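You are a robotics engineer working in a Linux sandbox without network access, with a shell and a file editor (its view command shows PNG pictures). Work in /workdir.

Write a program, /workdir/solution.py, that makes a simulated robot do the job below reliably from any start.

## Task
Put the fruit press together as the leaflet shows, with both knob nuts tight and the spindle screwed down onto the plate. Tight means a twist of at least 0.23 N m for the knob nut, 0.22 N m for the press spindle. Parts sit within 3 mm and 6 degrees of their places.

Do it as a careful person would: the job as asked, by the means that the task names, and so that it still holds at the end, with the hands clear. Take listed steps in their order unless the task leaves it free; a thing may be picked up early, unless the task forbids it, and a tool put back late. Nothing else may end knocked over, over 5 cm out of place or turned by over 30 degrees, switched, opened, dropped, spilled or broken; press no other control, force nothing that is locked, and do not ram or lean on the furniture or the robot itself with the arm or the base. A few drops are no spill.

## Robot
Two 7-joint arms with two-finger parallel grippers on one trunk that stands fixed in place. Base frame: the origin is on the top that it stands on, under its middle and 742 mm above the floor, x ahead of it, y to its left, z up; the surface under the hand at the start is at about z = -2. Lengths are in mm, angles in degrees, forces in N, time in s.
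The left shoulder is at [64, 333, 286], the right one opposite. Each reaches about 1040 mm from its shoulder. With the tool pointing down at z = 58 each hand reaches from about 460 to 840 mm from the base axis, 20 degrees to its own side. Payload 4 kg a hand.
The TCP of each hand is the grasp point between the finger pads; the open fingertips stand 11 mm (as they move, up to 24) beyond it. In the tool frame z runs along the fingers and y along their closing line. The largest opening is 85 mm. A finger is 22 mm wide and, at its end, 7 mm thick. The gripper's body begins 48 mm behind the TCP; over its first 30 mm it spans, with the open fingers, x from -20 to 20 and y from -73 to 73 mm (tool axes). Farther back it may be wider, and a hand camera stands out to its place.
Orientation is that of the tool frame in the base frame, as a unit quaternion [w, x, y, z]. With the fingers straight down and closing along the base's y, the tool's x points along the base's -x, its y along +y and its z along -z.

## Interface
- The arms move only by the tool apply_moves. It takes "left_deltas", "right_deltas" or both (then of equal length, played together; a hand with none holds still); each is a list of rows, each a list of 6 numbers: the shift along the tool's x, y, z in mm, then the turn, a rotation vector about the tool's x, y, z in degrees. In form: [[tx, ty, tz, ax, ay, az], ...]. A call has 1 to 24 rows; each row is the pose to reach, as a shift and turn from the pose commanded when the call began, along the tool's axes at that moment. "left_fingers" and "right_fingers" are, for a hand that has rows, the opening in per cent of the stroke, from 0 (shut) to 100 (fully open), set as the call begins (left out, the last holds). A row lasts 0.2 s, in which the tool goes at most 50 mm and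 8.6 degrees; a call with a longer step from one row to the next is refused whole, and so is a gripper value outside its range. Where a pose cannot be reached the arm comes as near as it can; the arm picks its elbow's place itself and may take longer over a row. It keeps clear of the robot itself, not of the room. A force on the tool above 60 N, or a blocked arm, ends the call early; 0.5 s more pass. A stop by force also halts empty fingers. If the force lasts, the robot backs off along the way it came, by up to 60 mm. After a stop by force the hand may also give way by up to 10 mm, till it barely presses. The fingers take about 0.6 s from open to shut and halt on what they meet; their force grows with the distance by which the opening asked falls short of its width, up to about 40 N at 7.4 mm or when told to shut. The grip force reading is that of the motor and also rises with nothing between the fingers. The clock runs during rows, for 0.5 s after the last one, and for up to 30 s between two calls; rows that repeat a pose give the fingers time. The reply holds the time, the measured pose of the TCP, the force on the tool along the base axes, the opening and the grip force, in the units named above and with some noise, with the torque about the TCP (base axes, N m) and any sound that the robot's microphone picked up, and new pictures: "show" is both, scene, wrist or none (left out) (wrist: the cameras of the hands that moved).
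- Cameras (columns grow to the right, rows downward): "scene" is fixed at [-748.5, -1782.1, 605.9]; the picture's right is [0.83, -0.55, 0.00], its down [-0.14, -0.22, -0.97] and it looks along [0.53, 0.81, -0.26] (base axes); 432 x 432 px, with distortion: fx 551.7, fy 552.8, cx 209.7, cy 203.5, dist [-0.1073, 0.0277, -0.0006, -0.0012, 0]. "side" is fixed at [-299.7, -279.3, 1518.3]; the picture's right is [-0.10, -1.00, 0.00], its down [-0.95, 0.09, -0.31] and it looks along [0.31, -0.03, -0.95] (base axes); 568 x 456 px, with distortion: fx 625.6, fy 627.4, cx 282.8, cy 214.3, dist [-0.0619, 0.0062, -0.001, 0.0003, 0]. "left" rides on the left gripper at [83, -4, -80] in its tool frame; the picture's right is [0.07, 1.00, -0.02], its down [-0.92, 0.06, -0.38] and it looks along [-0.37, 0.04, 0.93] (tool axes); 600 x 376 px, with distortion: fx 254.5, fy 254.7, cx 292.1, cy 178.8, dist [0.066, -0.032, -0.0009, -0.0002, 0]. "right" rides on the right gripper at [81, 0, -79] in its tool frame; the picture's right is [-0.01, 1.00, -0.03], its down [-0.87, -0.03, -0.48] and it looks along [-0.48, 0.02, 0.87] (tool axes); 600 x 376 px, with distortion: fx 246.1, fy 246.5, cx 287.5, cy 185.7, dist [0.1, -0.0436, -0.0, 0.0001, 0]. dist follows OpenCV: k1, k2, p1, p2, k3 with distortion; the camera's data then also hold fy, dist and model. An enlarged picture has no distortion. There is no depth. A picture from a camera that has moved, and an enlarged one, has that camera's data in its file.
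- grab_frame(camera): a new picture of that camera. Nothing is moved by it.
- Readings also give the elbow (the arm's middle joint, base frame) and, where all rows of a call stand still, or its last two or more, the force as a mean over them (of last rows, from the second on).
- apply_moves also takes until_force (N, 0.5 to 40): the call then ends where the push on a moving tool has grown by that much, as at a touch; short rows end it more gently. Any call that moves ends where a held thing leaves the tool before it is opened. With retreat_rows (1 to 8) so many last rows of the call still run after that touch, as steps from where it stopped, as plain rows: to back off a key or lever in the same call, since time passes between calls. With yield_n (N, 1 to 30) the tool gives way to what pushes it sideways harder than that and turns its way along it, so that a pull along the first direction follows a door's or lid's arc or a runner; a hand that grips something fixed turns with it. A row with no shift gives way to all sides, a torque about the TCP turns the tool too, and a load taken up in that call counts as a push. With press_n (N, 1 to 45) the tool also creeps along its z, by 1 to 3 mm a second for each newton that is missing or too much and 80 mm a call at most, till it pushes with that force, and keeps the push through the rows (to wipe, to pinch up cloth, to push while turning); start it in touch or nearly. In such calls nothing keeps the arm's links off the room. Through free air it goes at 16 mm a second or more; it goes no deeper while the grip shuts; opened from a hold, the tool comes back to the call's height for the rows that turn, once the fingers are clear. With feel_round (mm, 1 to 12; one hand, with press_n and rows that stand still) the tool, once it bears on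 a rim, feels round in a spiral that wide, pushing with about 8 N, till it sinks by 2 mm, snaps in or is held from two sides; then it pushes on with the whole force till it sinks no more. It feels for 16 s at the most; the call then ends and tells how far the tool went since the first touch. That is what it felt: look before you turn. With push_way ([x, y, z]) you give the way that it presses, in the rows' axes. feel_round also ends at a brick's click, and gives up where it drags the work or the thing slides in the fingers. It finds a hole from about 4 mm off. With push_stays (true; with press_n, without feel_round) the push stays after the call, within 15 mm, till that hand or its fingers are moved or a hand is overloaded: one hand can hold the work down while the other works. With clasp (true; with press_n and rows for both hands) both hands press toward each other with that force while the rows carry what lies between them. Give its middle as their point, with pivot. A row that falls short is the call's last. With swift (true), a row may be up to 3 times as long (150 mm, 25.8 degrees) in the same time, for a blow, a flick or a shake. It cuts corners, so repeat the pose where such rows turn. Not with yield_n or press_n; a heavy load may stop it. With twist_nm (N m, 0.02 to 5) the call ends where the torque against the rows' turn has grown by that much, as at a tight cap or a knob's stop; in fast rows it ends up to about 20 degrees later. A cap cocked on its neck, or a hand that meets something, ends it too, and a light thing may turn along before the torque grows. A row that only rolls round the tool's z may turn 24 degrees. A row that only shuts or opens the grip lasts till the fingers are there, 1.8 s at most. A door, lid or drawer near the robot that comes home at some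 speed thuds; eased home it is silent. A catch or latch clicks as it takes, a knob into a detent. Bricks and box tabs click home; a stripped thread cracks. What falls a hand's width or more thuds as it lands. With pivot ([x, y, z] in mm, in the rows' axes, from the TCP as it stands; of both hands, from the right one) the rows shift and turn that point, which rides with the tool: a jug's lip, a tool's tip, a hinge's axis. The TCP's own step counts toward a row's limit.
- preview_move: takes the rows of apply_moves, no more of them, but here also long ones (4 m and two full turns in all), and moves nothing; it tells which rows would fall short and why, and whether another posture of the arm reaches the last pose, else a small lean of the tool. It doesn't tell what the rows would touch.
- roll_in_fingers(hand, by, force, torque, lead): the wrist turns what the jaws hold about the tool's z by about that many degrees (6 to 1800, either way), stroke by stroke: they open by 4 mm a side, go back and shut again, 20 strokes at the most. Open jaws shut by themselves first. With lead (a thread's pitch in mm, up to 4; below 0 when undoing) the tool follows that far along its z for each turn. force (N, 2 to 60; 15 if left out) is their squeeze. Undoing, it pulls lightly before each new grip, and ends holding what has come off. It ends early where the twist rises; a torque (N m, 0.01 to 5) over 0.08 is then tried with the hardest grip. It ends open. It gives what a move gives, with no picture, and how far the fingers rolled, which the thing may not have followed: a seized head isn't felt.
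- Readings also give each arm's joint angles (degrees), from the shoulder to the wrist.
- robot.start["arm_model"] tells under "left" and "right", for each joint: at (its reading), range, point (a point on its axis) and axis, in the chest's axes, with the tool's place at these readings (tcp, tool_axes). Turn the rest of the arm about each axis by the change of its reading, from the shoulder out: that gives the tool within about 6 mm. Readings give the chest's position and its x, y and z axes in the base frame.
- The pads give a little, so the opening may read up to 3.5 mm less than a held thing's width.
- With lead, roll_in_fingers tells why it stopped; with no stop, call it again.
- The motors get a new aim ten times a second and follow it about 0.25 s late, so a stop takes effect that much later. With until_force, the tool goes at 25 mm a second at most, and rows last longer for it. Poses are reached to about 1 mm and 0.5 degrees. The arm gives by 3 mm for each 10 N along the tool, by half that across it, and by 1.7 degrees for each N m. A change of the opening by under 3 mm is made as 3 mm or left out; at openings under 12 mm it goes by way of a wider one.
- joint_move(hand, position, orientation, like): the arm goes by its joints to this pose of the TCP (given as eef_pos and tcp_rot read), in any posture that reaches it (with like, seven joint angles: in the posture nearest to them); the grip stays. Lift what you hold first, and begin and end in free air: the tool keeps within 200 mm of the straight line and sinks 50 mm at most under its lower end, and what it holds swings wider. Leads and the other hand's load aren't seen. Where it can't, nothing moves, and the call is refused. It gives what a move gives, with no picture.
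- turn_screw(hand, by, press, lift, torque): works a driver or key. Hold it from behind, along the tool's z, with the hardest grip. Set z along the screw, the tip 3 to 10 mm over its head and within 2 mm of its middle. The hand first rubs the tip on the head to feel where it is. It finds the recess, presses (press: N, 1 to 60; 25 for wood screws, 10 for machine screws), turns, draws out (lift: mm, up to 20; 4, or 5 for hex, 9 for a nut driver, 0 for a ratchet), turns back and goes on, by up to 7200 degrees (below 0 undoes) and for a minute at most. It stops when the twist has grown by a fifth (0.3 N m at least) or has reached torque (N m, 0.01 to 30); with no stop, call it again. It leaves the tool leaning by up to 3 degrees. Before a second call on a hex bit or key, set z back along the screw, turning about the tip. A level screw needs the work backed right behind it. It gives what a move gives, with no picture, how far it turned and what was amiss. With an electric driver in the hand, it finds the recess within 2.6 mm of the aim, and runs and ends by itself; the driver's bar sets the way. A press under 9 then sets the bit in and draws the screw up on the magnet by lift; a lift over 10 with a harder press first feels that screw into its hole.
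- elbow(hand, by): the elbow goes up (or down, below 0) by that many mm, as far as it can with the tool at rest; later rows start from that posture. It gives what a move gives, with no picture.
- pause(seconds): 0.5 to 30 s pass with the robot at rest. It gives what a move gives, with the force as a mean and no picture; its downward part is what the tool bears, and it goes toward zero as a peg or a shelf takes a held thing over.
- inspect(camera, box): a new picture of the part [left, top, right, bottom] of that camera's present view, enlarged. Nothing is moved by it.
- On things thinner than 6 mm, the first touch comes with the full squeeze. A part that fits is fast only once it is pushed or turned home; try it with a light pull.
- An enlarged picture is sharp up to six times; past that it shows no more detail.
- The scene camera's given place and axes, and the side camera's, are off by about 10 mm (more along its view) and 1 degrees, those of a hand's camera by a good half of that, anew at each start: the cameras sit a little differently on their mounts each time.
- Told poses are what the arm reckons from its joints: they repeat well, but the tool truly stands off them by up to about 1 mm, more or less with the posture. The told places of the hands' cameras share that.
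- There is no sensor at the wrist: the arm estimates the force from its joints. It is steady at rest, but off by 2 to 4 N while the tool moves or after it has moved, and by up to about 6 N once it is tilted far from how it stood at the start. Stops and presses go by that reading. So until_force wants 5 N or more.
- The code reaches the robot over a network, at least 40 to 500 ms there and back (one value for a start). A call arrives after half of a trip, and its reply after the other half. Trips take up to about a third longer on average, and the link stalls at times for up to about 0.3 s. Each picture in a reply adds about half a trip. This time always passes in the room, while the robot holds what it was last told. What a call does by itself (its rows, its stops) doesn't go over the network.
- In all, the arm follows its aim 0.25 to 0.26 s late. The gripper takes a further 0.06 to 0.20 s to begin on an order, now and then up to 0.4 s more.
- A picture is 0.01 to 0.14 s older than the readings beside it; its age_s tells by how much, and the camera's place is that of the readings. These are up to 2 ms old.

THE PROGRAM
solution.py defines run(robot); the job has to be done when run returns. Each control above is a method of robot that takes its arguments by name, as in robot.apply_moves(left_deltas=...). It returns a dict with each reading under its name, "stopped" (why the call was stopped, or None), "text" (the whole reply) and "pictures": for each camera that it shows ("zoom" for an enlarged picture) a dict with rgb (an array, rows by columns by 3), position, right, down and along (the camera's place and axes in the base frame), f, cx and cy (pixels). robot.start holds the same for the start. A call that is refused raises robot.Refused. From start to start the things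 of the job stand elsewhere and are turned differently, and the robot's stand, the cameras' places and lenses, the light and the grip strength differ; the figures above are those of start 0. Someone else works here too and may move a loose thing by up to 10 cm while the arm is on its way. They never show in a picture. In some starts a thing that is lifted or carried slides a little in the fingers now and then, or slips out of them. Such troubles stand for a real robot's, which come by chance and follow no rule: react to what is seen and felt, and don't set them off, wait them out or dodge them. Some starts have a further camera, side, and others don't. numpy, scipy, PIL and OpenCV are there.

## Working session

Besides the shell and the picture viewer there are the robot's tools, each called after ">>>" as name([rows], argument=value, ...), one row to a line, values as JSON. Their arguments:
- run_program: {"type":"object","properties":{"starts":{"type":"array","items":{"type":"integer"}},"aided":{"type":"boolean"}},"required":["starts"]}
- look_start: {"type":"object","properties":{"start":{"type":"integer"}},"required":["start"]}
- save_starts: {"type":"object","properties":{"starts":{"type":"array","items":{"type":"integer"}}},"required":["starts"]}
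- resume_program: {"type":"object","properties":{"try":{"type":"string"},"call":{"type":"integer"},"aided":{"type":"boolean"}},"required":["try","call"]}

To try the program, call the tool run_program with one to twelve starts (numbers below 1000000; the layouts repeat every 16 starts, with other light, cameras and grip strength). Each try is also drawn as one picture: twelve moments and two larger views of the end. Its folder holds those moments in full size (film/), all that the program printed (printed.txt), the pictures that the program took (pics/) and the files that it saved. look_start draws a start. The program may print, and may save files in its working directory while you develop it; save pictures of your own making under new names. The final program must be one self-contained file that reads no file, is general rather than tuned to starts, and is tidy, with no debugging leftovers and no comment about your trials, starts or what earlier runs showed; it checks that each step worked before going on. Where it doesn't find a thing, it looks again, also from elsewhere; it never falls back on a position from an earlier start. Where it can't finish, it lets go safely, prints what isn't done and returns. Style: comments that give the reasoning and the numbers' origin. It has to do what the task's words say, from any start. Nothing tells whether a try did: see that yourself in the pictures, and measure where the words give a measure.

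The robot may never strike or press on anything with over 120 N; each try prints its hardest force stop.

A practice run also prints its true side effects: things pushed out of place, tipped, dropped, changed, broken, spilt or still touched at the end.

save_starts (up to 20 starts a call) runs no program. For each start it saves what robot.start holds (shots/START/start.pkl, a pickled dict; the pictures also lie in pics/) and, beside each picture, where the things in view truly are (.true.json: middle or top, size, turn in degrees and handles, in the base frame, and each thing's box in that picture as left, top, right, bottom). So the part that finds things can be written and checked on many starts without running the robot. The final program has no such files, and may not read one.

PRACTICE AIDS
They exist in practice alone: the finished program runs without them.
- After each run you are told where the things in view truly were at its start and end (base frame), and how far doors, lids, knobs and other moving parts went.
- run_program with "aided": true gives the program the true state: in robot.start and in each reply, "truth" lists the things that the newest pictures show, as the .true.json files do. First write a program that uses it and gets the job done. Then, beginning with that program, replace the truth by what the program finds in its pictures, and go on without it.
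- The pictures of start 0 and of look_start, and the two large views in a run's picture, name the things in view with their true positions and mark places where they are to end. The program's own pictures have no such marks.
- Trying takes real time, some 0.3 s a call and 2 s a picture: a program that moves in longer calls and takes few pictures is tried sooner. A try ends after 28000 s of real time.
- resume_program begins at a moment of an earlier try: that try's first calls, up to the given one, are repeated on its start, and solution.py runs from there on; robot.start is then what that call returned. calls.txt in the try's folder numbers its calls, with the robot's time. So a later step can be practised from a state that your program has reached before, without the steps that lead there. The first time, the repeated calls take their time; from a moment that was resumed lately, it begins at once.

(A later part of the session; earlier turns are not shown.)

```bash
cd /workdir && cat src/80_bench.py
```

```text
# ------------------------------------------------------------------------------ the bench

class Bench:
    """What stands where, how to see it, and how to get a hand there."""

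    SEEN = 0.42  # chance edges support up to a third of an outline, its own ones over half
    CLUTTER = 135  # the height of the funnel, the tallest thing that isn't part of the job

    def __init__(self, robot):
        self.robot = robot
        self.arms = [Arm(robot, "left"), Arm(robot, "right")]
        self.things, self.clutter = [], KDTree(np.empty((0, 2)))  # what is known, and where else something stands
        self.table, self.scale = 0.0, 1.0

    # Finding things

    def sweep(self, azimuths, spins, nod=True):
        """Views all round from one lookout for each arm. Nodding gives them other slants."""
        turning = {arm: -arm.side if arm.angles[6] > 0 else arm.side for arm in azimuths}
        for arm, azimuth in azimuths.items():
            arm.swing(arm.station(azimuth, spins[0] * turning[arm]))
        shots = []
        for spin in spins:
            for shape in ((), (380, 400, -20), (240, 370, 25), ()) if nod and spin == 0 else ((),):
                shots.append(look_from({arm: arm.station(azimuth, spin * turning[arm], *shape)
                                        for arm, azimuth in azimuths.items()}))
        return shots

    def survey(self):
        """Looks over the table, calibrates both cameras and finds the scale and the press."""
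        self.things = [Pole(Pose())]
        left, right = sorted(self.arms, key=lambda arm: arm.name)
        for arm in self.arms:
            arm.unpark()
        look_from({arm: arm.aim.raised(max(0, 330 - arm.pose.p[2])) for arm in self.arms})
        spins = (140, 70, 0, -70, -140)
        shots = self.sweep({right: 0, left: -55}, spins) + self.sweep({left: 0, right: 55}, spins)
        for arm in self.arms:
            arm.calibrate([shot[arm] for shot in shots])
        views = [view for shot in shots for view in shot.values()]
        press = Press(Chart(views, (0, -650), (750, 650)).seek(Press.pattern, -4, 0.96, range(0, 360, 3))[0][1], 0.96)
        # The arm next to the press does most of the work, and the kit lies all round it.
        self.arms.sort(key=lambda arm: np.linalg.norm(press.pose.p - arm.foot))
        main, helper = self.arms
        helper.swing(helper.station(0, -helper.side * helper.angles[6]))
        helper.park()
        views += [shot[main] for shot in self.sweep({main: 55 * main.side}, (100, 0, -100), nod=False)]
        self.chart = Chart(views, (-160, -950), (900, 950))
        self.gauge(views)
        self.press = self.find(Press)

    def gauge(self, views):
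        """The table's height and the kit's scale, from the white ring, which shows best."""
        disc = np.vstack([arc(0 * UP, 74, BRIGHT, count=80), arc(0 * UP, 41, DARK, count=50)])
        _, top, scale = max(((*self.chart.seek(disc, z, scale, [0])[0], scale) for z in np.arange(9.0, 36, 4)
                             for scale in np.arange(0.88, 1.09, 0.025)), key=lambda found: found[0])
        _, pose = self.chart.seek(Ring.pattern, top.p[2] - Ring.TOP * scale, scale, range(0, 360, 6))[0]
        near = sorted((view for view in views if view.contains(view.project(pose.p), 20)),
                      key=lambda view: np.linalg.norm(view.eye.p - pose.p))[:14]
        x, _ = settle(lambda x, view: moved(Ring.face, pose @ upright(x[:3], x[3]), scale + x[4]),
                      near, (3, 3, 3, 3, 0.02), 8, 0.6)
        self.table, self.scale = pose.p[2] + x[2], scale + x[4]

    def vacant(self, points, *without):
        """Whether points are away from the middles of all things known so far."""
        return np.all([apart(points, thing.pose.p) > 28 for thing in self.things if thing not in without], axis=0)

    def find(self, kind, where=None, lift=0.0):
        """Adds the best match of a kind in the survey."""
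        yaws = np.arange(0, 360 / kind.symmetry, 3) if kind.symmetry else [0]
        _, pose = self.chart.seek(kind.pattern, self.table + lift * self.scale, self.scale, yaws, 1, where or self.vacant)[0]
        self.things.append(kind(pose, self.scale))
        return self.things[-1]

    def find_leaflet(self):
        """It stands behind the press and faces it, and it has a size of its own."""
        def behind(points):
            p = self.press.pose.inverse()(points)
            return (np.abs(p[..., 0] - 300) < 110) & (np.abs(p[..., 1]) < 250)
        yaws = self.press.pose.yaw + np.arange(-24, 25, 2)
        _, pose, size = max(((*self.chart.seek(Leaflet.pattern, self.table, size, yaws, 1, behind)[0], size)
                             for size in (0.94, 0.98, 1.02)), key=lambda found: found[0])
        self.things.append(Leaflet(pose, size))

    def map_table(self):
        """Notes the table's part between the things of the kit, its inner part, and the clutter:
        all that is neither known nor seen to be bare, such as the crate and the funnel."""
        cells, cell = self.chart.points(self.table)[::4, ::4], 4 * Chart.CELL

        def shrunk(area, by):
            return cell * distance_transform_edt(area) > by

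        def beside(things):
            return np.any([Thing.distance(thing, cells) < 30 for thing in things], axis=0)
        kit = [thing for thing in self.things if not isinstance(thing, (Pole, Leaflet))]
        between = Delaunay([thing.pose.p[:2] for thing in kit]).find_simplex(cells[..., :2]) >= 0
        # Floor and lawn may look bare too, but at most thin bridges join them to the table.
        patches = label(shrunk(self.chart.bare(self.table)[::4, ::4] | between | beside(kit), 24))[0]
        table = patches == np.bincount(patches[between]).argmax()
        table = shrunk(~shrunk(~table, 24 + 30) | ~shrunk(~beside(self.obstacles(self.arms[0])), 30), 30)  # shadows close up
        self.between, self.inner, self.clutter = cells[between], cells[shrunk(table, 145)], KDTree(cells[~table, :2])

    def visible(self, arm, view, thing):
        """The samples of a thing's outline that neither the fingers nor other things hide."""
        eye = view.eye.p
        outline = moved(thing.outline(thing.pose.inverse()(eye) / thing.scale), thing.pose, thing.scale)
        sight, spheres = outline[:, :3] - eye, finger_spheres(round(arm.opening))
        centres = view.tool(spheres[:, :3]) - eye
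        share = np.clip(sight @ centres.T / (sight ** 2).sum(1, keepdims=True), 0, 1)
        shown = (np.linalg.norm(share[..., None] * sight[:, None] - centres, axis=-1) > spheres[:, 3]).all(1)
        along = outline[:, None, :3] - unit(sight)[:, None] * np.arange(4, 170, 4)[:, None]
        for other in self.things:
            if other is not thing and other.distance(thing.pose.p) < 200:
                hit = (other.distance(along, solid_below=False) < -0.5) & (along[..., 2] < eye[2])
                shown &= ~hit.any(1)
        return outline[shown & view.contains(view.project(outline[:, :3]), 4)]

    def measure(self, arm, thing, spread, reach, frame=None, guesses=np.zeros((1, 6)), stances=(None,), fine=0.3):
        """Fits a thing's outline to a close picture, or to one from each of the hand's `stances`.
        Returns its pose and the share that is seen.

        The fit starts from each of the `guesses` and has the leeway `spread`, both in mm and
        degrees along and about the axes of `frame`."""
        frame, sights, fits = frame or thing.pose, {}, [(thing.pose, 0.0)]

        def change(x):
            return frame @ Pose(x[:3], turn(*x[3:])) @ frame.inverse()
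        for stance in stances:
            if stance:
                arm.go(stance, 25)
            view = arm.zoom(np.vstack([(change(guess) @ thing.pose)(thing.rims()) for guess in guesses]), reach + 3)
            sights[view] = self.visible(arm, view, thing)
        for guess in guesses if min(map(len, sights.values())) >= 15 else ():
            x, supports = settle(lambda x, view: moved(sights[view], change(guess + x)), list(sights), spread, reach, fine)
            shares = [weakest(view, moved(sights[view], change(guess + x)), support) for view, support in zip(sights, supports)]
            fits.append((change(guess + x) @ thing.pose, np.mean(shares)))
        return max(fits, key=lambda fit: fit[1])

    def confirm(self, arm, thing, reach=3.0):
        """Updates a standing thing's pose from a close picture; False if it isn't there."""
        spread = (reach / 2, reach / 2, 0.5, 0, 0, reach / 2 if thing.symmetry else 0)
        pose, seen = self.measure(arm, thing, spread, reach)
        if seen > self.SEEN:
            thing.pose = pose
        return seen > self.SEEN

    @staticmethod
    def recognise(nut, views):
        """Updates where and how a nut lies; False if no view shows it well. Its lobes call for
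        twice the usual tolerance, under which chance edges support up to half of the outline."""
        start, fits = nut.pose, [([0], None, nut.pose)]
        for roll, yaw in [(0, 0), (180, 0), *product([90], range(0, 360, 20))]:
            nut.lay(roll)
            pose = upright(start.p, yaw)
            for reach in (18, 8, 3):  # its outline changes as it turns
                sights = {view: nut.outline(pose.inverse()(view.eye.p) / nut.scale) for view in views}
                x, supports = settle(lambda x, view: moved(sights[view], pose @ upright(x[:3], x[3]), nut.scale),
                                     views, (reach, reach, 0.5, 6), reach, 0.6)
                pose = pose @ upright(x[:3], x[3])
            fits.append(([weakest(view, moved(sights[view], pose), support) for view, support in zip(views, supports)], roll, pose))
        _, roll, nut.pose = max(fits, key=lambda fit: sum(fit[0]) * (max(fit[0]) > 0.65))
        print('nut', [np.round(s, 2).tolist() for s, r, _ in fits[1:3] + [max(fits[3:], key=lambda fit: sum(fit[0]))]], nut.pose.p, round(nut.pose.yaw), roll)
        nut.lay(roll)
        return roll is not None

    def confirm_hold(self, arm):
        """Updates where the load sits in the fingers.

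        One picture tells little about distance, so a small shift is put down to sliding
        downward and swinging. A larger one is believed only if it fits clearly better, and
        then the distance has to be taken from the load's size in the picture after all."""
        thing, pads = arm.load, upright(arm.pose((0, 0, fingertip(arm.opening) - 10)), arm.pose.yaw)
        pose, seen = self.measure(arm, thing, (0.25, 1, 2, thing.sag, thing.swivel, 0.5), 4, pads)
        for enough, least, downs, swings in ((0.8, 0.5, (0, 5, 10), (0, -3, 3)), (0.6, 0.65, range(0, 21, 5), range(-20, 21, 4))):
            if seen < enough:
                slides = np.array([(x, 0, -down, 0, swing, 0) for x, down, swing in product((0, -4, 4), downs, swings)])
                slid, better = self.measure(arm, thing, (1, 1, 2, thing.sag, Thing.swivel, 0.5), 4, pads, slides)
                if better > max(least, seen + 0.1 + 0.01 * min(np.linalg.norm(slid.p - pose.p), 10)):
                    pose, seen = slid, better
        if seen > self.SEEN:
            shift, thing.pose = (pose @ thing.pose.inverse())(pads.p) - pads.p, pose
            if np.linalg.norm(shift) > 1:
                thing.pose, _ = self.measure(arm, thing, (4, 1, 4, thing.sag, thing.swivel, 0.5), 2, pads, fine=0.08)
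            arm.hold = arm.pose.inverse() @ thing.pose

    def pinpoint(self, thing, stance):
        """Updates a round thing's place from two opposite sides, so that what is left of the
        camera's error cancels; False if it isn't seen. stance(yaw) gives the hand's pose."""
        arm = self.arms[0]
        costs = np.array([self.effort(arm, stance(yaw), STROKE, 0, self.obstacles(arm)) for yaw in range(0, 360, 15)])
        costs = costs[:12] + costs[12:]
        if costs.min() == np.inf:
            raise Trouble(f"the hand can't look at the {thing.name} from two sides")
        sights = {}
        for pose, sign in sorted(((stance(15 * costs.argmin() + 90 + 90 * sign), sign) for sign in (-1, 1)),
                                 key=lambda side: abs(arm.joints(side[0])[6] - arm.angles[6])):
            self.travel(arm, pose, STROKE)
            view = arm.zoom(thing.pose(thing.rims()), 10)
            sights[view] = self.visible(arm, view, thing), sign
        if min(len(outline) for outline, _ in sights.values()) < 15:
            return False

        def fit(guess):
            def trace(x, view):
                outline, sign = sights[view]
                return moved(outline, Pose(guess + x[:3] + sign * np.r_[x[3:], 0]))
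            x, supports = settle(trace, list(sights), (2, 2, 4, 0.4, 0.4), 5)
            return guess + x[:3], np.mean([weakest(view, trace(x, view), support) for view, support in zip(sights, supports)])
        shift, seen = max((fit(z * UP) for z in (0, -5, 5)), key=lambda found: found[1])
        if seen > self.SEEN:
            thing.pose = thing.pose.shifted(shift)
        return seen > self.SEEN

    def lookouts(self, point, distance=360, slant=0, arms=None):
        """The first of the arms that can look down on a point, with the easiest pose for that near
        a slant, and the easiest on another side."""
        def cost(pose, angle):
            sight = np.linspace(pose(arm.eye), point, 12)[:-3]
            hidden = any(other.distance(sight, solid_below=False).min() < 12 for other in obstacles)
            return self.effort(arm, pose, STROKE, 0, obstacles) + abs(abs(angle) - slant) / 5 + 6 * hidden
        for arm in arms or self.arms:
            obstacles = self.obstacles(arm)
            poses = [(cost(pose, angle), pose) for yaw, angle in product(range(0, 360, 20), range(-45, 31, 15))
                     for pose in [arm.facing(point, distance, yaw, angle)]]
            poses = [pose for cost, pose in sorted(poses, key=lambda option: option[0]) if cost < np.inf]
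            if poses:
                break
        return arm, poses[:1] + [pose for pose in poses if abs(wrap(pose.yaw - poses[0].yaw)) > 75][:1]

    def spot(self, arm, thing, chart):
        """Searches a chart for a thing, and checks the best matches in close pictures.
        A holder and all that stands in it may have moved as one."""
        groups = [([other for other in self.things if holder.distance(other.pose.p) < 0], range(-48, 49, 4))
                  for holder in self.things if isinstance(holder, (Rack, Block)) and holder.distance(thing.pose.p) < 0]
        groups.append(([thing], np.arange(0, 360 / thing.symmetry, 4) if thing.symmetry else [0]))
        for group, yaws in groups:
            was, origin = [member.pose for member in group], Pose(group[0].pose.p).inverse()
            pattern = np.vstack([moved(member.pattern, origin @ member.pose, member.scale) for member in group])
            for score, pose in chart.seek(pattern, self.table, 1.0, yaws, 2, lambda points: self.vacant(points, *group)):
                for member, old in zip(group, was):
                    member.pose = pose @ origin @ old
                if score > 0.1 and self.confirm(arm, thing, 8):
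                    return True
            for member, old in zip(group, was):
                member.pose = old
        return False

    def spot_nut(self, arm, nut, chart):
        """The same for a nut, which may lie any way up, and on the board or the beam as well."""
        def resting(points):
            gaps = [other.distance(points + 5 * UP, solid_below=False) for other in self.obstacles(arm, nut)]
            return np.abs(np.min([points[..., 2] + 5 - self.table, *gaps], axis=0) - 5) < 2
        last = nut.pose
        for floor in (0, Press.BOARD, Press.SHOULDER + Beam.TOP):
            for score, nut.pose in chart.seek(Nut.pattern, self.table + floor * self.scale, self.scale, [0], 3, resting):
                if score > 0.15 and self.recognise(nut, [arm.zoom(nut.pose.p + Nut.MIDDLE * UP, 35)]):
                    return True
        nut.pose = last
        return False

    def refind(self, thing):
        """Looks for a thing from above its last place, then from above the rest of the table."""
        point, left = thing.pose.p, self.inner
        while len(left):
            arm, poses = self.lookouts(point, arms=sorted(self.arms, key=lambda arm: arm.parked))
            for pose in poses:
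                self.travel(arm, pose, STROKE)
                chart = Chart([arm.look()], point - 330, point + 330)
                if (self.spot_nut if isinstance(thing, Nut) else self.spot)(arm, thing, chart):
                    return
            left = left[apart(left, point) > 190]  # what the two pictures show between them, past the fingers
            point = min(left, key=lambda cell: apart(cell, thing.pose.p), default=None)
        raise Trouble(f"the {thing.name} is nowhere to be seen")

    # Keeping clear

    def obstacles(self, arm, *without):
        robot = [(Column if other.name == arm.name else ParkedArm)(Pose(other.foot)) for other in self.arms]
        return [thing for thing in self.things if thing is not arm.load and thing not in without] + robot

    def gaps(self, arm, pose, opening, obstacles):
        """How far hand, forearm and load would be from each obstacle, and last from the table."""
        centres, radii = arm.spheres(pose, opening)
        low = centres[:, 2] - radii
        gaps = []
        for thing in obstacles:
            near = (low < thing.pose.p[2] + thing.height + 40) & (apart(centres, thing.pose.p) < radii + thing.radius + 40)
            gaps.append((thing.distance(centres[near]) - radii[near]).min() if near.any() else 40)
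        return np.minimum(gaps + [low.min() - self.table], 40)

    def intrusion(self, arm, pose, opening):
        """How deep the arm or its load would dip into the space where clutter may stand."""
        centres, radii = arm.spheres(pose, opening)
        depths = self.table + self.CLUTTER - (centres[:, 2] - radii)
        return depths[self.clutter.query(centres[:, :2], distance_upper_bound=60)[0] < radii + 8].max(initial=0)

    def effort(self, arm, pose, opening, rise, obstacles):
        """How awkward it is to come down on a pose from `rise` above; infinite if impossible."""
        strain = max(arm.strain(pose), arm.strain(pose.raised(rise)))
        if strain == np.inf:
            return strain
        gaps = self.gaps(arm, pose, opening, obstacles)
        if gaps.min() < 1:
            return np.inf
        return strain + (20 / gaps[:-1] - 0.5).sum() + self.intrusion(arm, pose, opening) / 15

    def route(self, arm, goal, opening, low=False):
        """The two corners of the lowest clear way up, across and down to a goal, or None."""
        obstacles = self.obstacles(arm)

        def lifted(pose, height, pull, veer):
            """The pose at that height, drawn toward the lookout circle till the arm can hold it.
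            Veering toward the circle's front takes it past the other arm."""
            home = arm.station((1 - veer) * bearing(pose.p - arm.foot), z=pose.p[2]).p - pose.p
            for share in np.linspace(pull, 1, 20):
                higher = pose.shifted(share * home).raised(max(0, height - pose.p[2]))
                if arm.strain(higher) < max(2.5, arm.strain(pose) + 0.1):
                    break
            return higher

        def room(poses, opening):
            if not all(map(arm.reaches, poses)):
                return -np.inf
            return min(self.gaps(arm, pose, opening, obstacles).min() for pose in poses)

        # The swing across is less exact than the straight legs, so it keeps 25 mm off if it can.
        hang = -(arm.aim.R @ arm.hold.p)[2] if arm.load else 24
        ends = np.minimum([room([arm.aim], arm.opening), room([goal], opening)], 20) - 1
        best, least = None, np.inf
        for veer, pull, height in product((0, 1), (0, 0.5, 1, 0.2), (40, 70) if low else range(self.CLUTTER + 35, 351, 30)):
            first, last = (lifted(pose, self.table + height + hang, pull, veer) for pose in (arm.aim, goal))
            if not (arm.reaches(first) and arm.reaches(last)):
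                continue
            a, b = arm.joints(first) + arm.angles - arm.joints(arm.aim), arm.joints(last)
            across = [arm.links(q)[2] for q in np.linspace(a, b, 2 + int(np.abs((b - a) * (3, 3, 3, 3, 1, 1, 1)).max() / 6))]
            if low and any(self.intrusion(arm, pose, opening) for pose in across):
                continue
            gaps = np.array([room(arm.way(first, 20), arm.opening), room(arm.way(goal, 20, last), opening),
                             room(across, min(arm.opening, opening))])
            if (gaps > np.minimum([*ends, max(ends.min(), 2)], (0, 0, 8))).all():
                lack = np.maximum(np.r_[ends, 25] - gaps, 0).sum()
                if lack < least - 2:
                    best, least = (first, last), lack
            if least < 2:
                break
        return best

    def travel(self, arm, goal, opening=None, low=False):
        """Parks the other arm and takes a hand to a goal in free air."""
        for other in self.arms:
            if other is not arm and not other.parked:
                self.travel(other, other.station(0))
                other.park()
        arm.unpark()
        corners = self.route(arm, goal, arm.opening if opening is None else opening, low)
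        if not corners:
            raise Trouble(f"the {arm.name} hand has no clear way")
        if np.linalg.norm(corners[0].p - arm.aim.p) > 1:
            arm.go(corners[0], 30)
        if opening is not None and opening < arm.opening - 5:
            arm.set_fingers(opening)
        arm.swing(corners[1])
        arm.go(goal, 14, opening=opening)  # slow enough for a force stop to end under 120 N
```

```bash
cd /workdir && cat src/60_things.py
```

```text
# ------------------------------------------------------------------------------ the things
# All sizes were measured on the kit with the hand cameras. The whole kit is larger or smaller
# by one common factor, `scale`. A thing's frame lies in the middle of its foot.

Grip = namedtuple("Grip", "pose width opening cost")


def box(x, y, length, width, bottom, top):
    return x, y, length / 2, width / 2, 0, bottom, top


def drum(x, y, radius, bottom, top):
    return x, y, 0, 0, radius, bottom, top


class Thing:
    """Something on the table. `blocks` enclose it; `pattern` is its outline from far above."""

    name, blocks, pattern = "", (), None
    symmetry = 1  # how many turns about its axis look alike; 0 for a round thing
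    sag = 0.3  # by how many degrees it may droop across the pads
    swivel = 1.5  # by how many degrees it may swing between them
    rise = 25  # by how much it must be lifted to come free of its place
    play = 2.0  # by how much it may miss its counterpart and still slide in
    slack = 4.0  # by how much it may then seem too high
    tumbles = False  # whether it would roll away or overturn after a high fall

    def __init__(self, pose, scale=1.0):
        self.pose, self.scale = pose, scale
        self.stood = pose  # where it was last picked up
        self.lost = False  # it has left the fingers unasked, or wasn't where it had been put

    def outline(self, eye):
        """What an eye at this point of the thing's own frame sees of it."""
        return self.pattern

    def screened(self, edges, eye):
        """For each sample, whether its own body lies before it, and whether behind it."""
        sight = unit(eye - edges[:, :3])[:, None] * np.arange(1, 60)[:, None]
        return [self.encloses(edges[:, None, :3] + way * sight).any(1) for way in (1, -1)]

    def at(self, x=0.0, y=0.0, z=0.0, yaw=0.0):
        return self.pose @ upright(self.scale * np.array([x, y, z]), yaw)

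    @property
    def height(self):
        return self.scale * max(block[6] for block in self.blocks)

    @property
    def radius(self):
        return self.scale * max(np.hypot(abs(x) + a, abs(y) + b) + r for x, y, a, b, r, _, _ in self.blocks)

    def distance(self, points, solid_below=True):
        """From points to its surface. To a hand that comes from above, all under it is solid."""
        blocks = np.array(self.blocks, float)
        p = self.pose.inverse()(points)[..., None, :] / self.scale
        off = np.abs(p[..., :2] - blocks[:, :2]) - blocks[:, 2:4]
        side = np.linalg.norm(np.maximum(off, 0), axis=-1) + np.minimum(off.max(-1), 0) - blocks[:, 4]
        under = -np.inf if solid_below else blocks[:, 5] - p[..., 2]
        return self.scale * np.maximum(np.maximum(side, under), p[..., 2] - blocks[:, 6]).min(-1)

    def rims(self):
        """Points round the upper and lower edges of its blocks, in its own frame."""
        around = np.array([heading(a)[:2] for a in np.arange(0, 360, 22.5)])
        square = around / np.abs(around).max(1, keepdims=True)
        return self.scale * np.array([(*p, z) for x, y, a, b, r, bottom, top in self.blocks
                                      for p in (x, y) + square * (a, b) + around * r for z in (bottom, top)])

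    def pinch(self, tip, yaw, tilt, width, spare, cost=0.0):
        """A grip on `width` with the middle of the fingertips at `tip`, from `spare` mm wider."""
        axes, width = hand_axes(yaw, tilt), width * self.scale
        return Grip(Pose(self.scale * np.array(tip) - fingertip(width) * axes[:, 2], axes),
                    width, width + spare, cost + abs(tilt) / 12)


def slanted(depth, yaw, tilt):
    """The way from a point between the pads to the fingertips `depth` beyond it."""
    return depth * hand_axes(yaw, tilt)[:, 2]


class Press(Thing):
    """The base with its pan and posts; x points from the spout to the notch in the rim."""

    name = "press base"
    BOARD, FLOOR, RIM, SHOULDER, STUD = 20.7, 26, 45.1, 168, 202  # heights
    POSTS = (-103, 103)
    blocks = [box(7, 0, 193, 250, 0, BOARD), drum(0, 0, 80, 0, FLOOR), box(-95, 0, 34, 24, 0, 40),
              *[drum(0, y, r, 0, top) for y in POSTS for r, top in ((14, 29), (8, 168), (4, 202))]]
    board = np.vstack([rectangle((7, 0, BOARD), 193, 249.7, WARM, step=6),
                       *[arc((7.4 + x, y, 21.2), 5.5, -WARM, count=8) for x in (-81, 81) for y in (-108.7, 108.7)]])
    pattern = np.vstack([board, arc(RIM * UP, 79.8, -WARM, count=80), rectangle((-92, 0, 29), 25, 16, -WARM),
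                         *[arc((0, y, z), r, RED, count=12) for y in POSTS for z, r in ((29, 14), (166, 8))]])

    def outline(self, eye):
        parts = [self.board, arc(self.RIM * UP, 79.75, ANY, 90, 140), arc(self.RIM * UP, 79.75, ANY, -90, 140)]
        for y in self.POSTS:
            parts += [rod((0, y, 40), (0, y, 161), 7.9, eye, RED, 5), rod((0, y, 174), (0, y, 198), 3.9, eye, ANY)]
        return np.vstack(parts)


class Stud(Thing):
    """The threaded end of a post; its frame lies in the middle of its top face."""

    name, symmetry = "post's stud", 0
    blocks = [drum(0, 0, 4, -20, 0)]

    def outline(self, eye):
        """The thread's ridges could pass for the top face's rim; the post's red shoulder can't."""
        return np.vstack([arc(0 * UP, 3.0, ANY, count=24), rod(-9 * UP, -2 * UP, 4.0, eye, ANY, 1),
                          *[arc(-34.8 * UP, 7.9, RED, bearing(eye) + side, 56, 14) for side in (-118, 118)]])


class Ring(Thing):
    """The stave ring; x points to its blue tab."""

    name = "stave ring"
    TOP, SLOTS = 23, 52
    blocks = [drum(0, 0, 74, 0, TOP), box(85, 0, 22, 22, 15, TOP)]
    hole = np.vstack([arc(TOP * UP, 41, DARK, 0, 140, 20), arc(TOP * UP, 41, DARK, 180, 140, 20),
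                      line((8, -35, TOP), (8, 35, TOP), BRIGHT), line((-8, 35, TOP), (-8, -35, TOP), BRIGHT)])
    face = np.vstack([hole, arc(TOP * UP, 74, BRIGHT, 180, 335, 60),
                      *[rectangle(52 * heading(a) + 23 * UP, 9.9, 25.3, DARK, a, 4) for a in range(0, 360, 45)]])
    pattern = np.vstack([face, rectangle((85, 0, TOP), 22, 22, -WARM, step=1.5)])
    filled = False  # the staves hide its slots, and shade its hole

    def outline(self, eye):
        if not self.filled:
            return self.face
        tab = rectangle((85, 0, self.TOP), 22, 22, ANY, step=1.5)
        return np.vstack([edge(self.hole[:, :3], self.hole[:, 3:6], ANY), arc(self.TOP * UP, 74, BRIGHT, 180, 335, 90),
                          tab[tab[:, 0] > 76]])

    def grips(self):
        """By the bar across its middle. The bar runs from post to post, and so the hand must
        lean or stand off the middle for its camera to pass."""
        return [self.pinch(slanted(9, yaw, tilt) + (0, y, 16), yaw, tilt, 16, 10, abs(y) / 20)
                for yaw in (90, -90) for tilt in range(-20, 26, 5) for y in (0, -6, 6, -12, 12)]


def stave_section(thickness, z):
    """Flat on the inside, and outside an arc round the basket's middle."""
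    bow = [(thickness - 4.5 - 2.5 * (y / 17) ** 2, y, z) for y in (-17, -8.5, 0, 8.5, 17)]
    return np.array([(-4.5, -17, z), *bow, (-4.5, 17, z)])


class Stave(Thing):
    """A stave; x points to its curved outer side, and its frame lies under the tenon."""

    name, rise, play, slack = "stave", 30, 0.7, 8
    TENON, SHOULDER, TOP = 18, 85, 118
    blocks = [box(0, 0, 9, 24, 0, TENON), box(3.3, 0, 15.6, 34, TENON, SHOULDER), box(1, 0, 11, 34, SHOULDER, TOP)]
    PROFILE = np.array([(15.6, TENON), (15.6, SHOULDER), (11, SHOULDER), (11, 108), (6.5, TOP)])  # thickness, height
    pattern = polygon(stave_section(6.5, TOP), WARM)

    def encloses(self, points):
        """Whether points of its own frame lie a quarter of a millimetre or more within its body."""
        x, y, z = np.moveaxis(points, -1, 0)
        outside = np.interp(z, self.PROFILE[:, 1], self.PROFILE[:, 0]) - 4.5 - 2.5 * (y / 17) ** 2
        return np.min([x + 4.5, outside - x, 17 - np.abs(y), z - self.TENON, self.TOP - z], axis=0) > 0.25

    def outline(self, eye):
        """Its silhouette, its top face and the seam at the shoulder; the other creases hardly show."""
        tenon = np.array([(-4.5, -12, 0), (4.5, -12, 0), (4.5, 12, 0), (-4.5, 12, 0)])
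        tenon = solid([tenon, tenon + self.TENON * UP], eye, 1.2)
        seam = stave_section(11, self.SHOULDER)[[5, 6, 0, 1]]
        edges = np.vstack([solid([stave_section(*level) for level in self.PROFILE], eye, 1.5), tenon[tenon[:, 2] < 16],
                           *[line(a, b, ANY, 1.5) for a, b in zip(seam, seam[1:])]])
        hidden, backed = self.screened(edges, eye)
        level = (edges[:, 2] == self.TOP) | (edges[:, 2] == self.SHOULDER) & (edges[:, 0] < 4)
        return edges[~hidden & (level | ~backed)]

    def grips(self):
        """By the faces of its upper end, or, where no neighbour is in the way, by its edges."""
        return [self.pinch(slanted(12, yaw, tilt) + (1, 0, 103), yaw, tilt, width, 10, cost)
                for yaw, width, cost in ((90, 11, 0), (-90, 11, 0), (0, 34, 0.5), (180, 34, 0.5))
                for tilt in range(-48, 49, 8)]


class Rack(Thing):
    name, symmetry = "stave rack", 2
    SEATS = [(27.7 * side, y, 4, 90 - 90 * side) for side in (-1, 1) for y in (-75, -25, 25, 75)]
    blocks = [box(0, 0, 100, 210, 0, 22)]
    pattern = np.vstack([rectangle(22 * UP, 100, 210, DARK, step=5),
                         *[moved(Stave.pattern, upright(seat[:3], seat[3])) for seat in SEATS]])


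class Hoop(Thing):
    name, symmetry, sag = "iron hoop", 0, 3.0
    INNER, OUTER, TOP, BEVEL = 59.0, 62.15, 22.2, 1.5
    blocks = [drum(0, 0, OUTER, 0, TOP)]
    # From afar and aslant, the thin wall looks like a band some 10 mm wide.
    pattern = np.vstack([arc(11 * UP, 66, DARK, count=60), arc(11 * UP, 55.5, BRIGHT, count=60)])

    def distance(self, points, solid_below=True):
        inside = self.scale * self.INNER - np.linalg.norm(self.pose.inverse()(points)[..., :2], axis=-1)
        return np.maximum(super().distance(points, solid_below), inside)

    def outline(self, eye):
        near, away = bearing(eye), np.hypot(eye[0], eye[1])
        if away < max(self.INNER, eye[2] / 3):  # from overhead, its upper rim is all that the staves leave in sight
            return np.vstack([arc(self.TOP * UP, self.OUTER, DARK - WARM, count=60),
                              arc(self.TOP * UP, self.INNER + self.BEVEL, DARK, count=60)])
        outer, inner = (2 * np.degrees(np.arccos(min(0.99, r / away))) for r in (self.OUTER, self.INNER))
        return np.vstack([arc(z * UP, r, cue, middle, 0.92 * span, int(span / 5)) for z, r, cue, middle, span in (
            (0, self.OUTER, DARK, near, outer), (self.TOP, self.OUTER, DARK, near + 180, 360 - outer),
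            (self.TOP - self.BEVEL, self.INNER, BRIGHT, near, inner),
            (self.BEVEL, self.INNER, BRIGHT, near + 180, 360 - inner))])

    def grips(self):
        """By the upper 9 mm of its wall, so that the rest can pass over the staves' bevels."""
        return [self.pinch(60.65 * heading(a) + 13 * UP, a + side, tilt, 3, 16, abs(tilt) / 5)
                for a in range(0, 360, 20) for side in (90, -90) for tilt in (0, -12, 12)]


class Plate(Thing):
    name, symmetry, tumbles = "pressing plate", 0, True
    TOP = 103
    blocks = [drum(0, 0, 44, 0, 14), drum(0, 0, 13, 14, TOP)]
    pattern = np.vstack([arc(14 * UP, 44, WARM, count=50), arc(TOP * UP, 13, YELLOW, count=30)])

    def outline(self, eye):
        cap = arc(102.5 * UP, 13, ANY)
        if np.hypot(eye[0], eye[1]) < 30:  # from overhead, the cap hides the stem
            return np.vstack([cap, arc(13.5 * UP, 43.8, ANY, count=24)])
        return np.vstack([cap, arc(13.5 * UP, 43.8, ANY, count=50), rod(30 * UP, 98 * UP, 13, eye, ANY)])

    def grips(self):
        return [self.pinch(slanted(11, yaw, tilt) + 91 * UP, yaw, tilt, 26, 14)
                for yaw in range(0, 360, 20) for tilt in range(-30, 31, 10)]


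class Beam(Thing):
    name, symmetry, play, tumbles = "cross beam", 2, 1.2, True
    TOP, BUSH = 24, 32
    blocks = [box(0, 0, 36, 244, 0, TOP), drum(0, 0, 14, TOP, BUSH)]
    pattern = np.vstack([rectangle(TOP * UP, 36, 244, RED, step=5), arc(BUSH * UP, 14, YELLOW, count=20)])

    def outline(self, eye):
        return np.vstack([rectangle(self.TOP * UP, 35.6, 243.6, ANY, step=4), arc(self.BUSH * UP, 14.1, ANY),
                          arc(self.BUSH * UP, 9.6, ANY, count=24),
                          *[arc((0, y, self.TOP), 4.65, ANY, count=16) for y in Press.POSTS]])

    def grips(self):
        return [self.pinch(slanted(8, yaw, tilt) + (0, y, 14), yaw, tilt, 36, 14, abs(y) / 20)
                for yaw in (90, -90) for tilt in range(-30, 31, 10) for y in (0, -30, 30, -55, 55)]


class Nut(Thing):
    """A lobed black knob; its brass core is flush with its top and stands out below as a boss."""

    name, symmetry, play, tumbles = "knob nut", 0, 1.2, True
    BOSS, MIDDLE, TOP, KNOB = 5, 11, 18, 16.2  # three heights, and the lobes' mean radius
    LEAD_IN, PITCH = 3.2, 1.3  # how far it drops onto its stud unturned, and then with each turn
    CREEP = 2.0  # a turn in degrees that adds some 0.3 N m once it is seated
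    SCATTER = 0.2  # N m; of the twist's readings once it is seated
    DUCK = 0  # by how much the open fingers must rise to turn back round it
    blocks = [drum(0, 0, 17, 0, TOP)]
    pattern = np.vstack([arc(14 * UP, 16.5, DARK, count=30), arc(TOP * UP, 9, WARM, count=30)])
    brass = np.vstack([arc(TOP * UP, 9.05, BRIGHT + WARM / 2), arc(TOP * UP, 4.26, ANY, count=18)])
    roll = None  # unless it is known to stand upright: by how much it lies turned about its y axis

    def lay(self, roll):
        self.roll, self.symmetry = roll, int(roll == 90)
        self.blocks = [box(-2, 0, self.TOP, 34, 0, 33)] if roll == 90 else Nut.blocks

    def rolled(self, roll):
        """Where its upright frame goes when it is turned by that much and touches the table."""
        return Pose({0: self.MIDDLE, 180: self.TOP - self.MIDDLE}.get(roll, 16) * UP, turn(y=roll)) @ Pose(-self.MIDDLE * UP)

    def encloses(self, points):
        radius, z = np.linalg.norm(points[..., :2], axis=-1), points[..., 2]
        return np.min([np.where(z > self.BOSS + 0.25, self.KNOB, 9) - radius, z, self.TOP - 0.8 - z], axis=0) > 0.25

    def outline(self, eye):
        """The brass alone gives its place best, but only the whole body tells how it lies."""
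        if self.roll is None:
            return self.brass
        eye, ends = self.rolled(self.roll).inverse()(eye), (self.BOSS * UP, (self.TOP - 0.8) * UP)  # up to the bevel
        knob = np.vstack([rod(*ends, self.KNOB, eye, DARK, 2), *[arc(end, self.KNOB, DARK, count=50) for end in ends]])
        inward = np.cross(knob[:, 3:6], self.MIDDLE * UP - knob[:, :3]) * (eye - knob[:, :3])
        knob[:, 3:6] *= np.sign(inward.sum(1, keepdims=True))  # the knob lies to their left from every side
        brass = np.vstack([self.brass, arc(0 * UP, 9, ANY), arc(0 * UP, 5, ANY, count=18), rod(0 * UP, ends[0], 9, eye, ANY, 1)])
        edges = np.vstack([knob[~self.screened(knob, eye)[1]], brass])
        return moved(edges[~self.screened(edges, eye)[0]], self.rolled(self.roll))

    def grips(self):
        """A lowered camera sees the brass ring almost edge on, so that is a last resort.
        A fallen nut is taken deeper: by its lobes to be turned, or by its faces to be moved."""
        if self.roll:
            sides = [(0, 0, 33), (180, 0, 33)] + [(90, -2, self.TOP), (-90, -2, self.TOP)] * (self.roll == 90)
            return [self.pinch(slanted(11, yaw, tilt) + (x, 0, 13.7 + abs(tilt) / 8), yaw, tilt, width, 16)
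                    for yaw, x, width in sides for tilt in range(-40, 61, 10)]
        return [self.pinch(slanted(6, yaw, tilt) + (10 + abs(tilt) / 7) * UP, yaw, tilt, 33, 14, min(tilt, 0) ** 2 / 250)
                for yaw in range(0, 360, 20) for tilt in range(-40, 51, 10)]


class Spindle(Thing):
    """The press spindle; x runs along its handle."""

    name, symmetry, rise, play = "press spindle", 2, 48, 1.2
    sag = swivel = 0  # it hangs plumb, which is truer than what its short hub can show
    HANDLE, TOP = 84, 96
    LEAD_IN, PITCH, CREEP, SCATTER, DUCK = 5, 7.4, 0.7, 0.06, 30
    blocks = [drum(0, 0, 7, 0, 72), drum(0, 0, 12, 72, TOP), box(0, 0, 110, 16, 76, 92)]
    pattern = np.vstack([rectangle((34, 0, 86), 42, 16, YELLOW), rectangle((-34, 0, 86), 42, 16, YELLOW),
                         arc(TOP * UP, 12, -WARM, count=30)])

    def outline(self, eye):
        """Hub and handle only; the handle hides the shaft from a hand that holds it."""
        parts = [arc(self.TOP * UP, 11.25, ANY)]
        for side in (-1, 1):
            parts += [rod((24 * side, 0, self.HANDLE), (50 * side, 0, self.HANDLE), 8, eye, ANY, 2),
                      moved(arc(0 * UP, 7, ANY, 180 * (side * eye[0] < 0), 120, 10),
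                            Pose((54.5 * side, 0, self.HANDLE), turn(y=90)))]
        return np.vstack(parts)

    def grips(self):
        """By the hub, with the handle passing between the pads."""
        return [self.pinch(slanted(11, yaw, tilt) + self.HANDLE * UP, yaw, tilt, 24, 14)
                for yaw in (0, 180) for tilt in range(-32, 33, 8)]


class Block(Thing):
    """The block in which the spindle stands, its tip 6 above the table."""

    name, symmetry = "spindle's block", 4
    blocks = [box(0, 0, 80, 80, 0, 42)]
    pattern = np.vstack([rectangle(42 * UP, 80, 80, WARM, step=5), arc(102 * UP, 12, -WARM, count=30)])


class Leaflet(Thing):
    """The leaflet's stand, a tent whose front rises from x = -100 to the ridge at x = 0."""

    name = "leaflet"
    blocks = [box(0, 0, 215 * (1 - z / 290), 460, 0, z + 32) for z in range(0, 280, 32)]
    pattern = np.vstack([line((-100, 215, 0), (-100, -215, 0), BRIGHT, 6),
                         *[line((x + 12 * g, 218 * g, 2.76 * (x + 100)), (x - 12 * g, 218 * g, 2.76 * (x + 100)), BRIGHT, 2)
                           for x in (-88, -64, -40) for g in (-1, 1)]])


class Pole(Thing):
    """The robot's camera pole with its foot and bracket; it leans backward."""

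    blocks = [drum(0, 0, 60, 0, 20), drum(0, 0, 48, 0, 80), box(-20, 0, 170, 60, 0, 135), box(-120, 0, 260, 50, 0, 1500)]


class Column(Thing):
    """An arm's foot up to its shoulder, with the 15 mm that the robot itself keeps clear of it."""

    blocks = [box(0, 0, 106, 106, 0, 10), drum(0, 0, 62, 0, 340)]


class ParkedArm(Thing):
    blocks = [drum(0, 0, 65, 0, 1500)]
```

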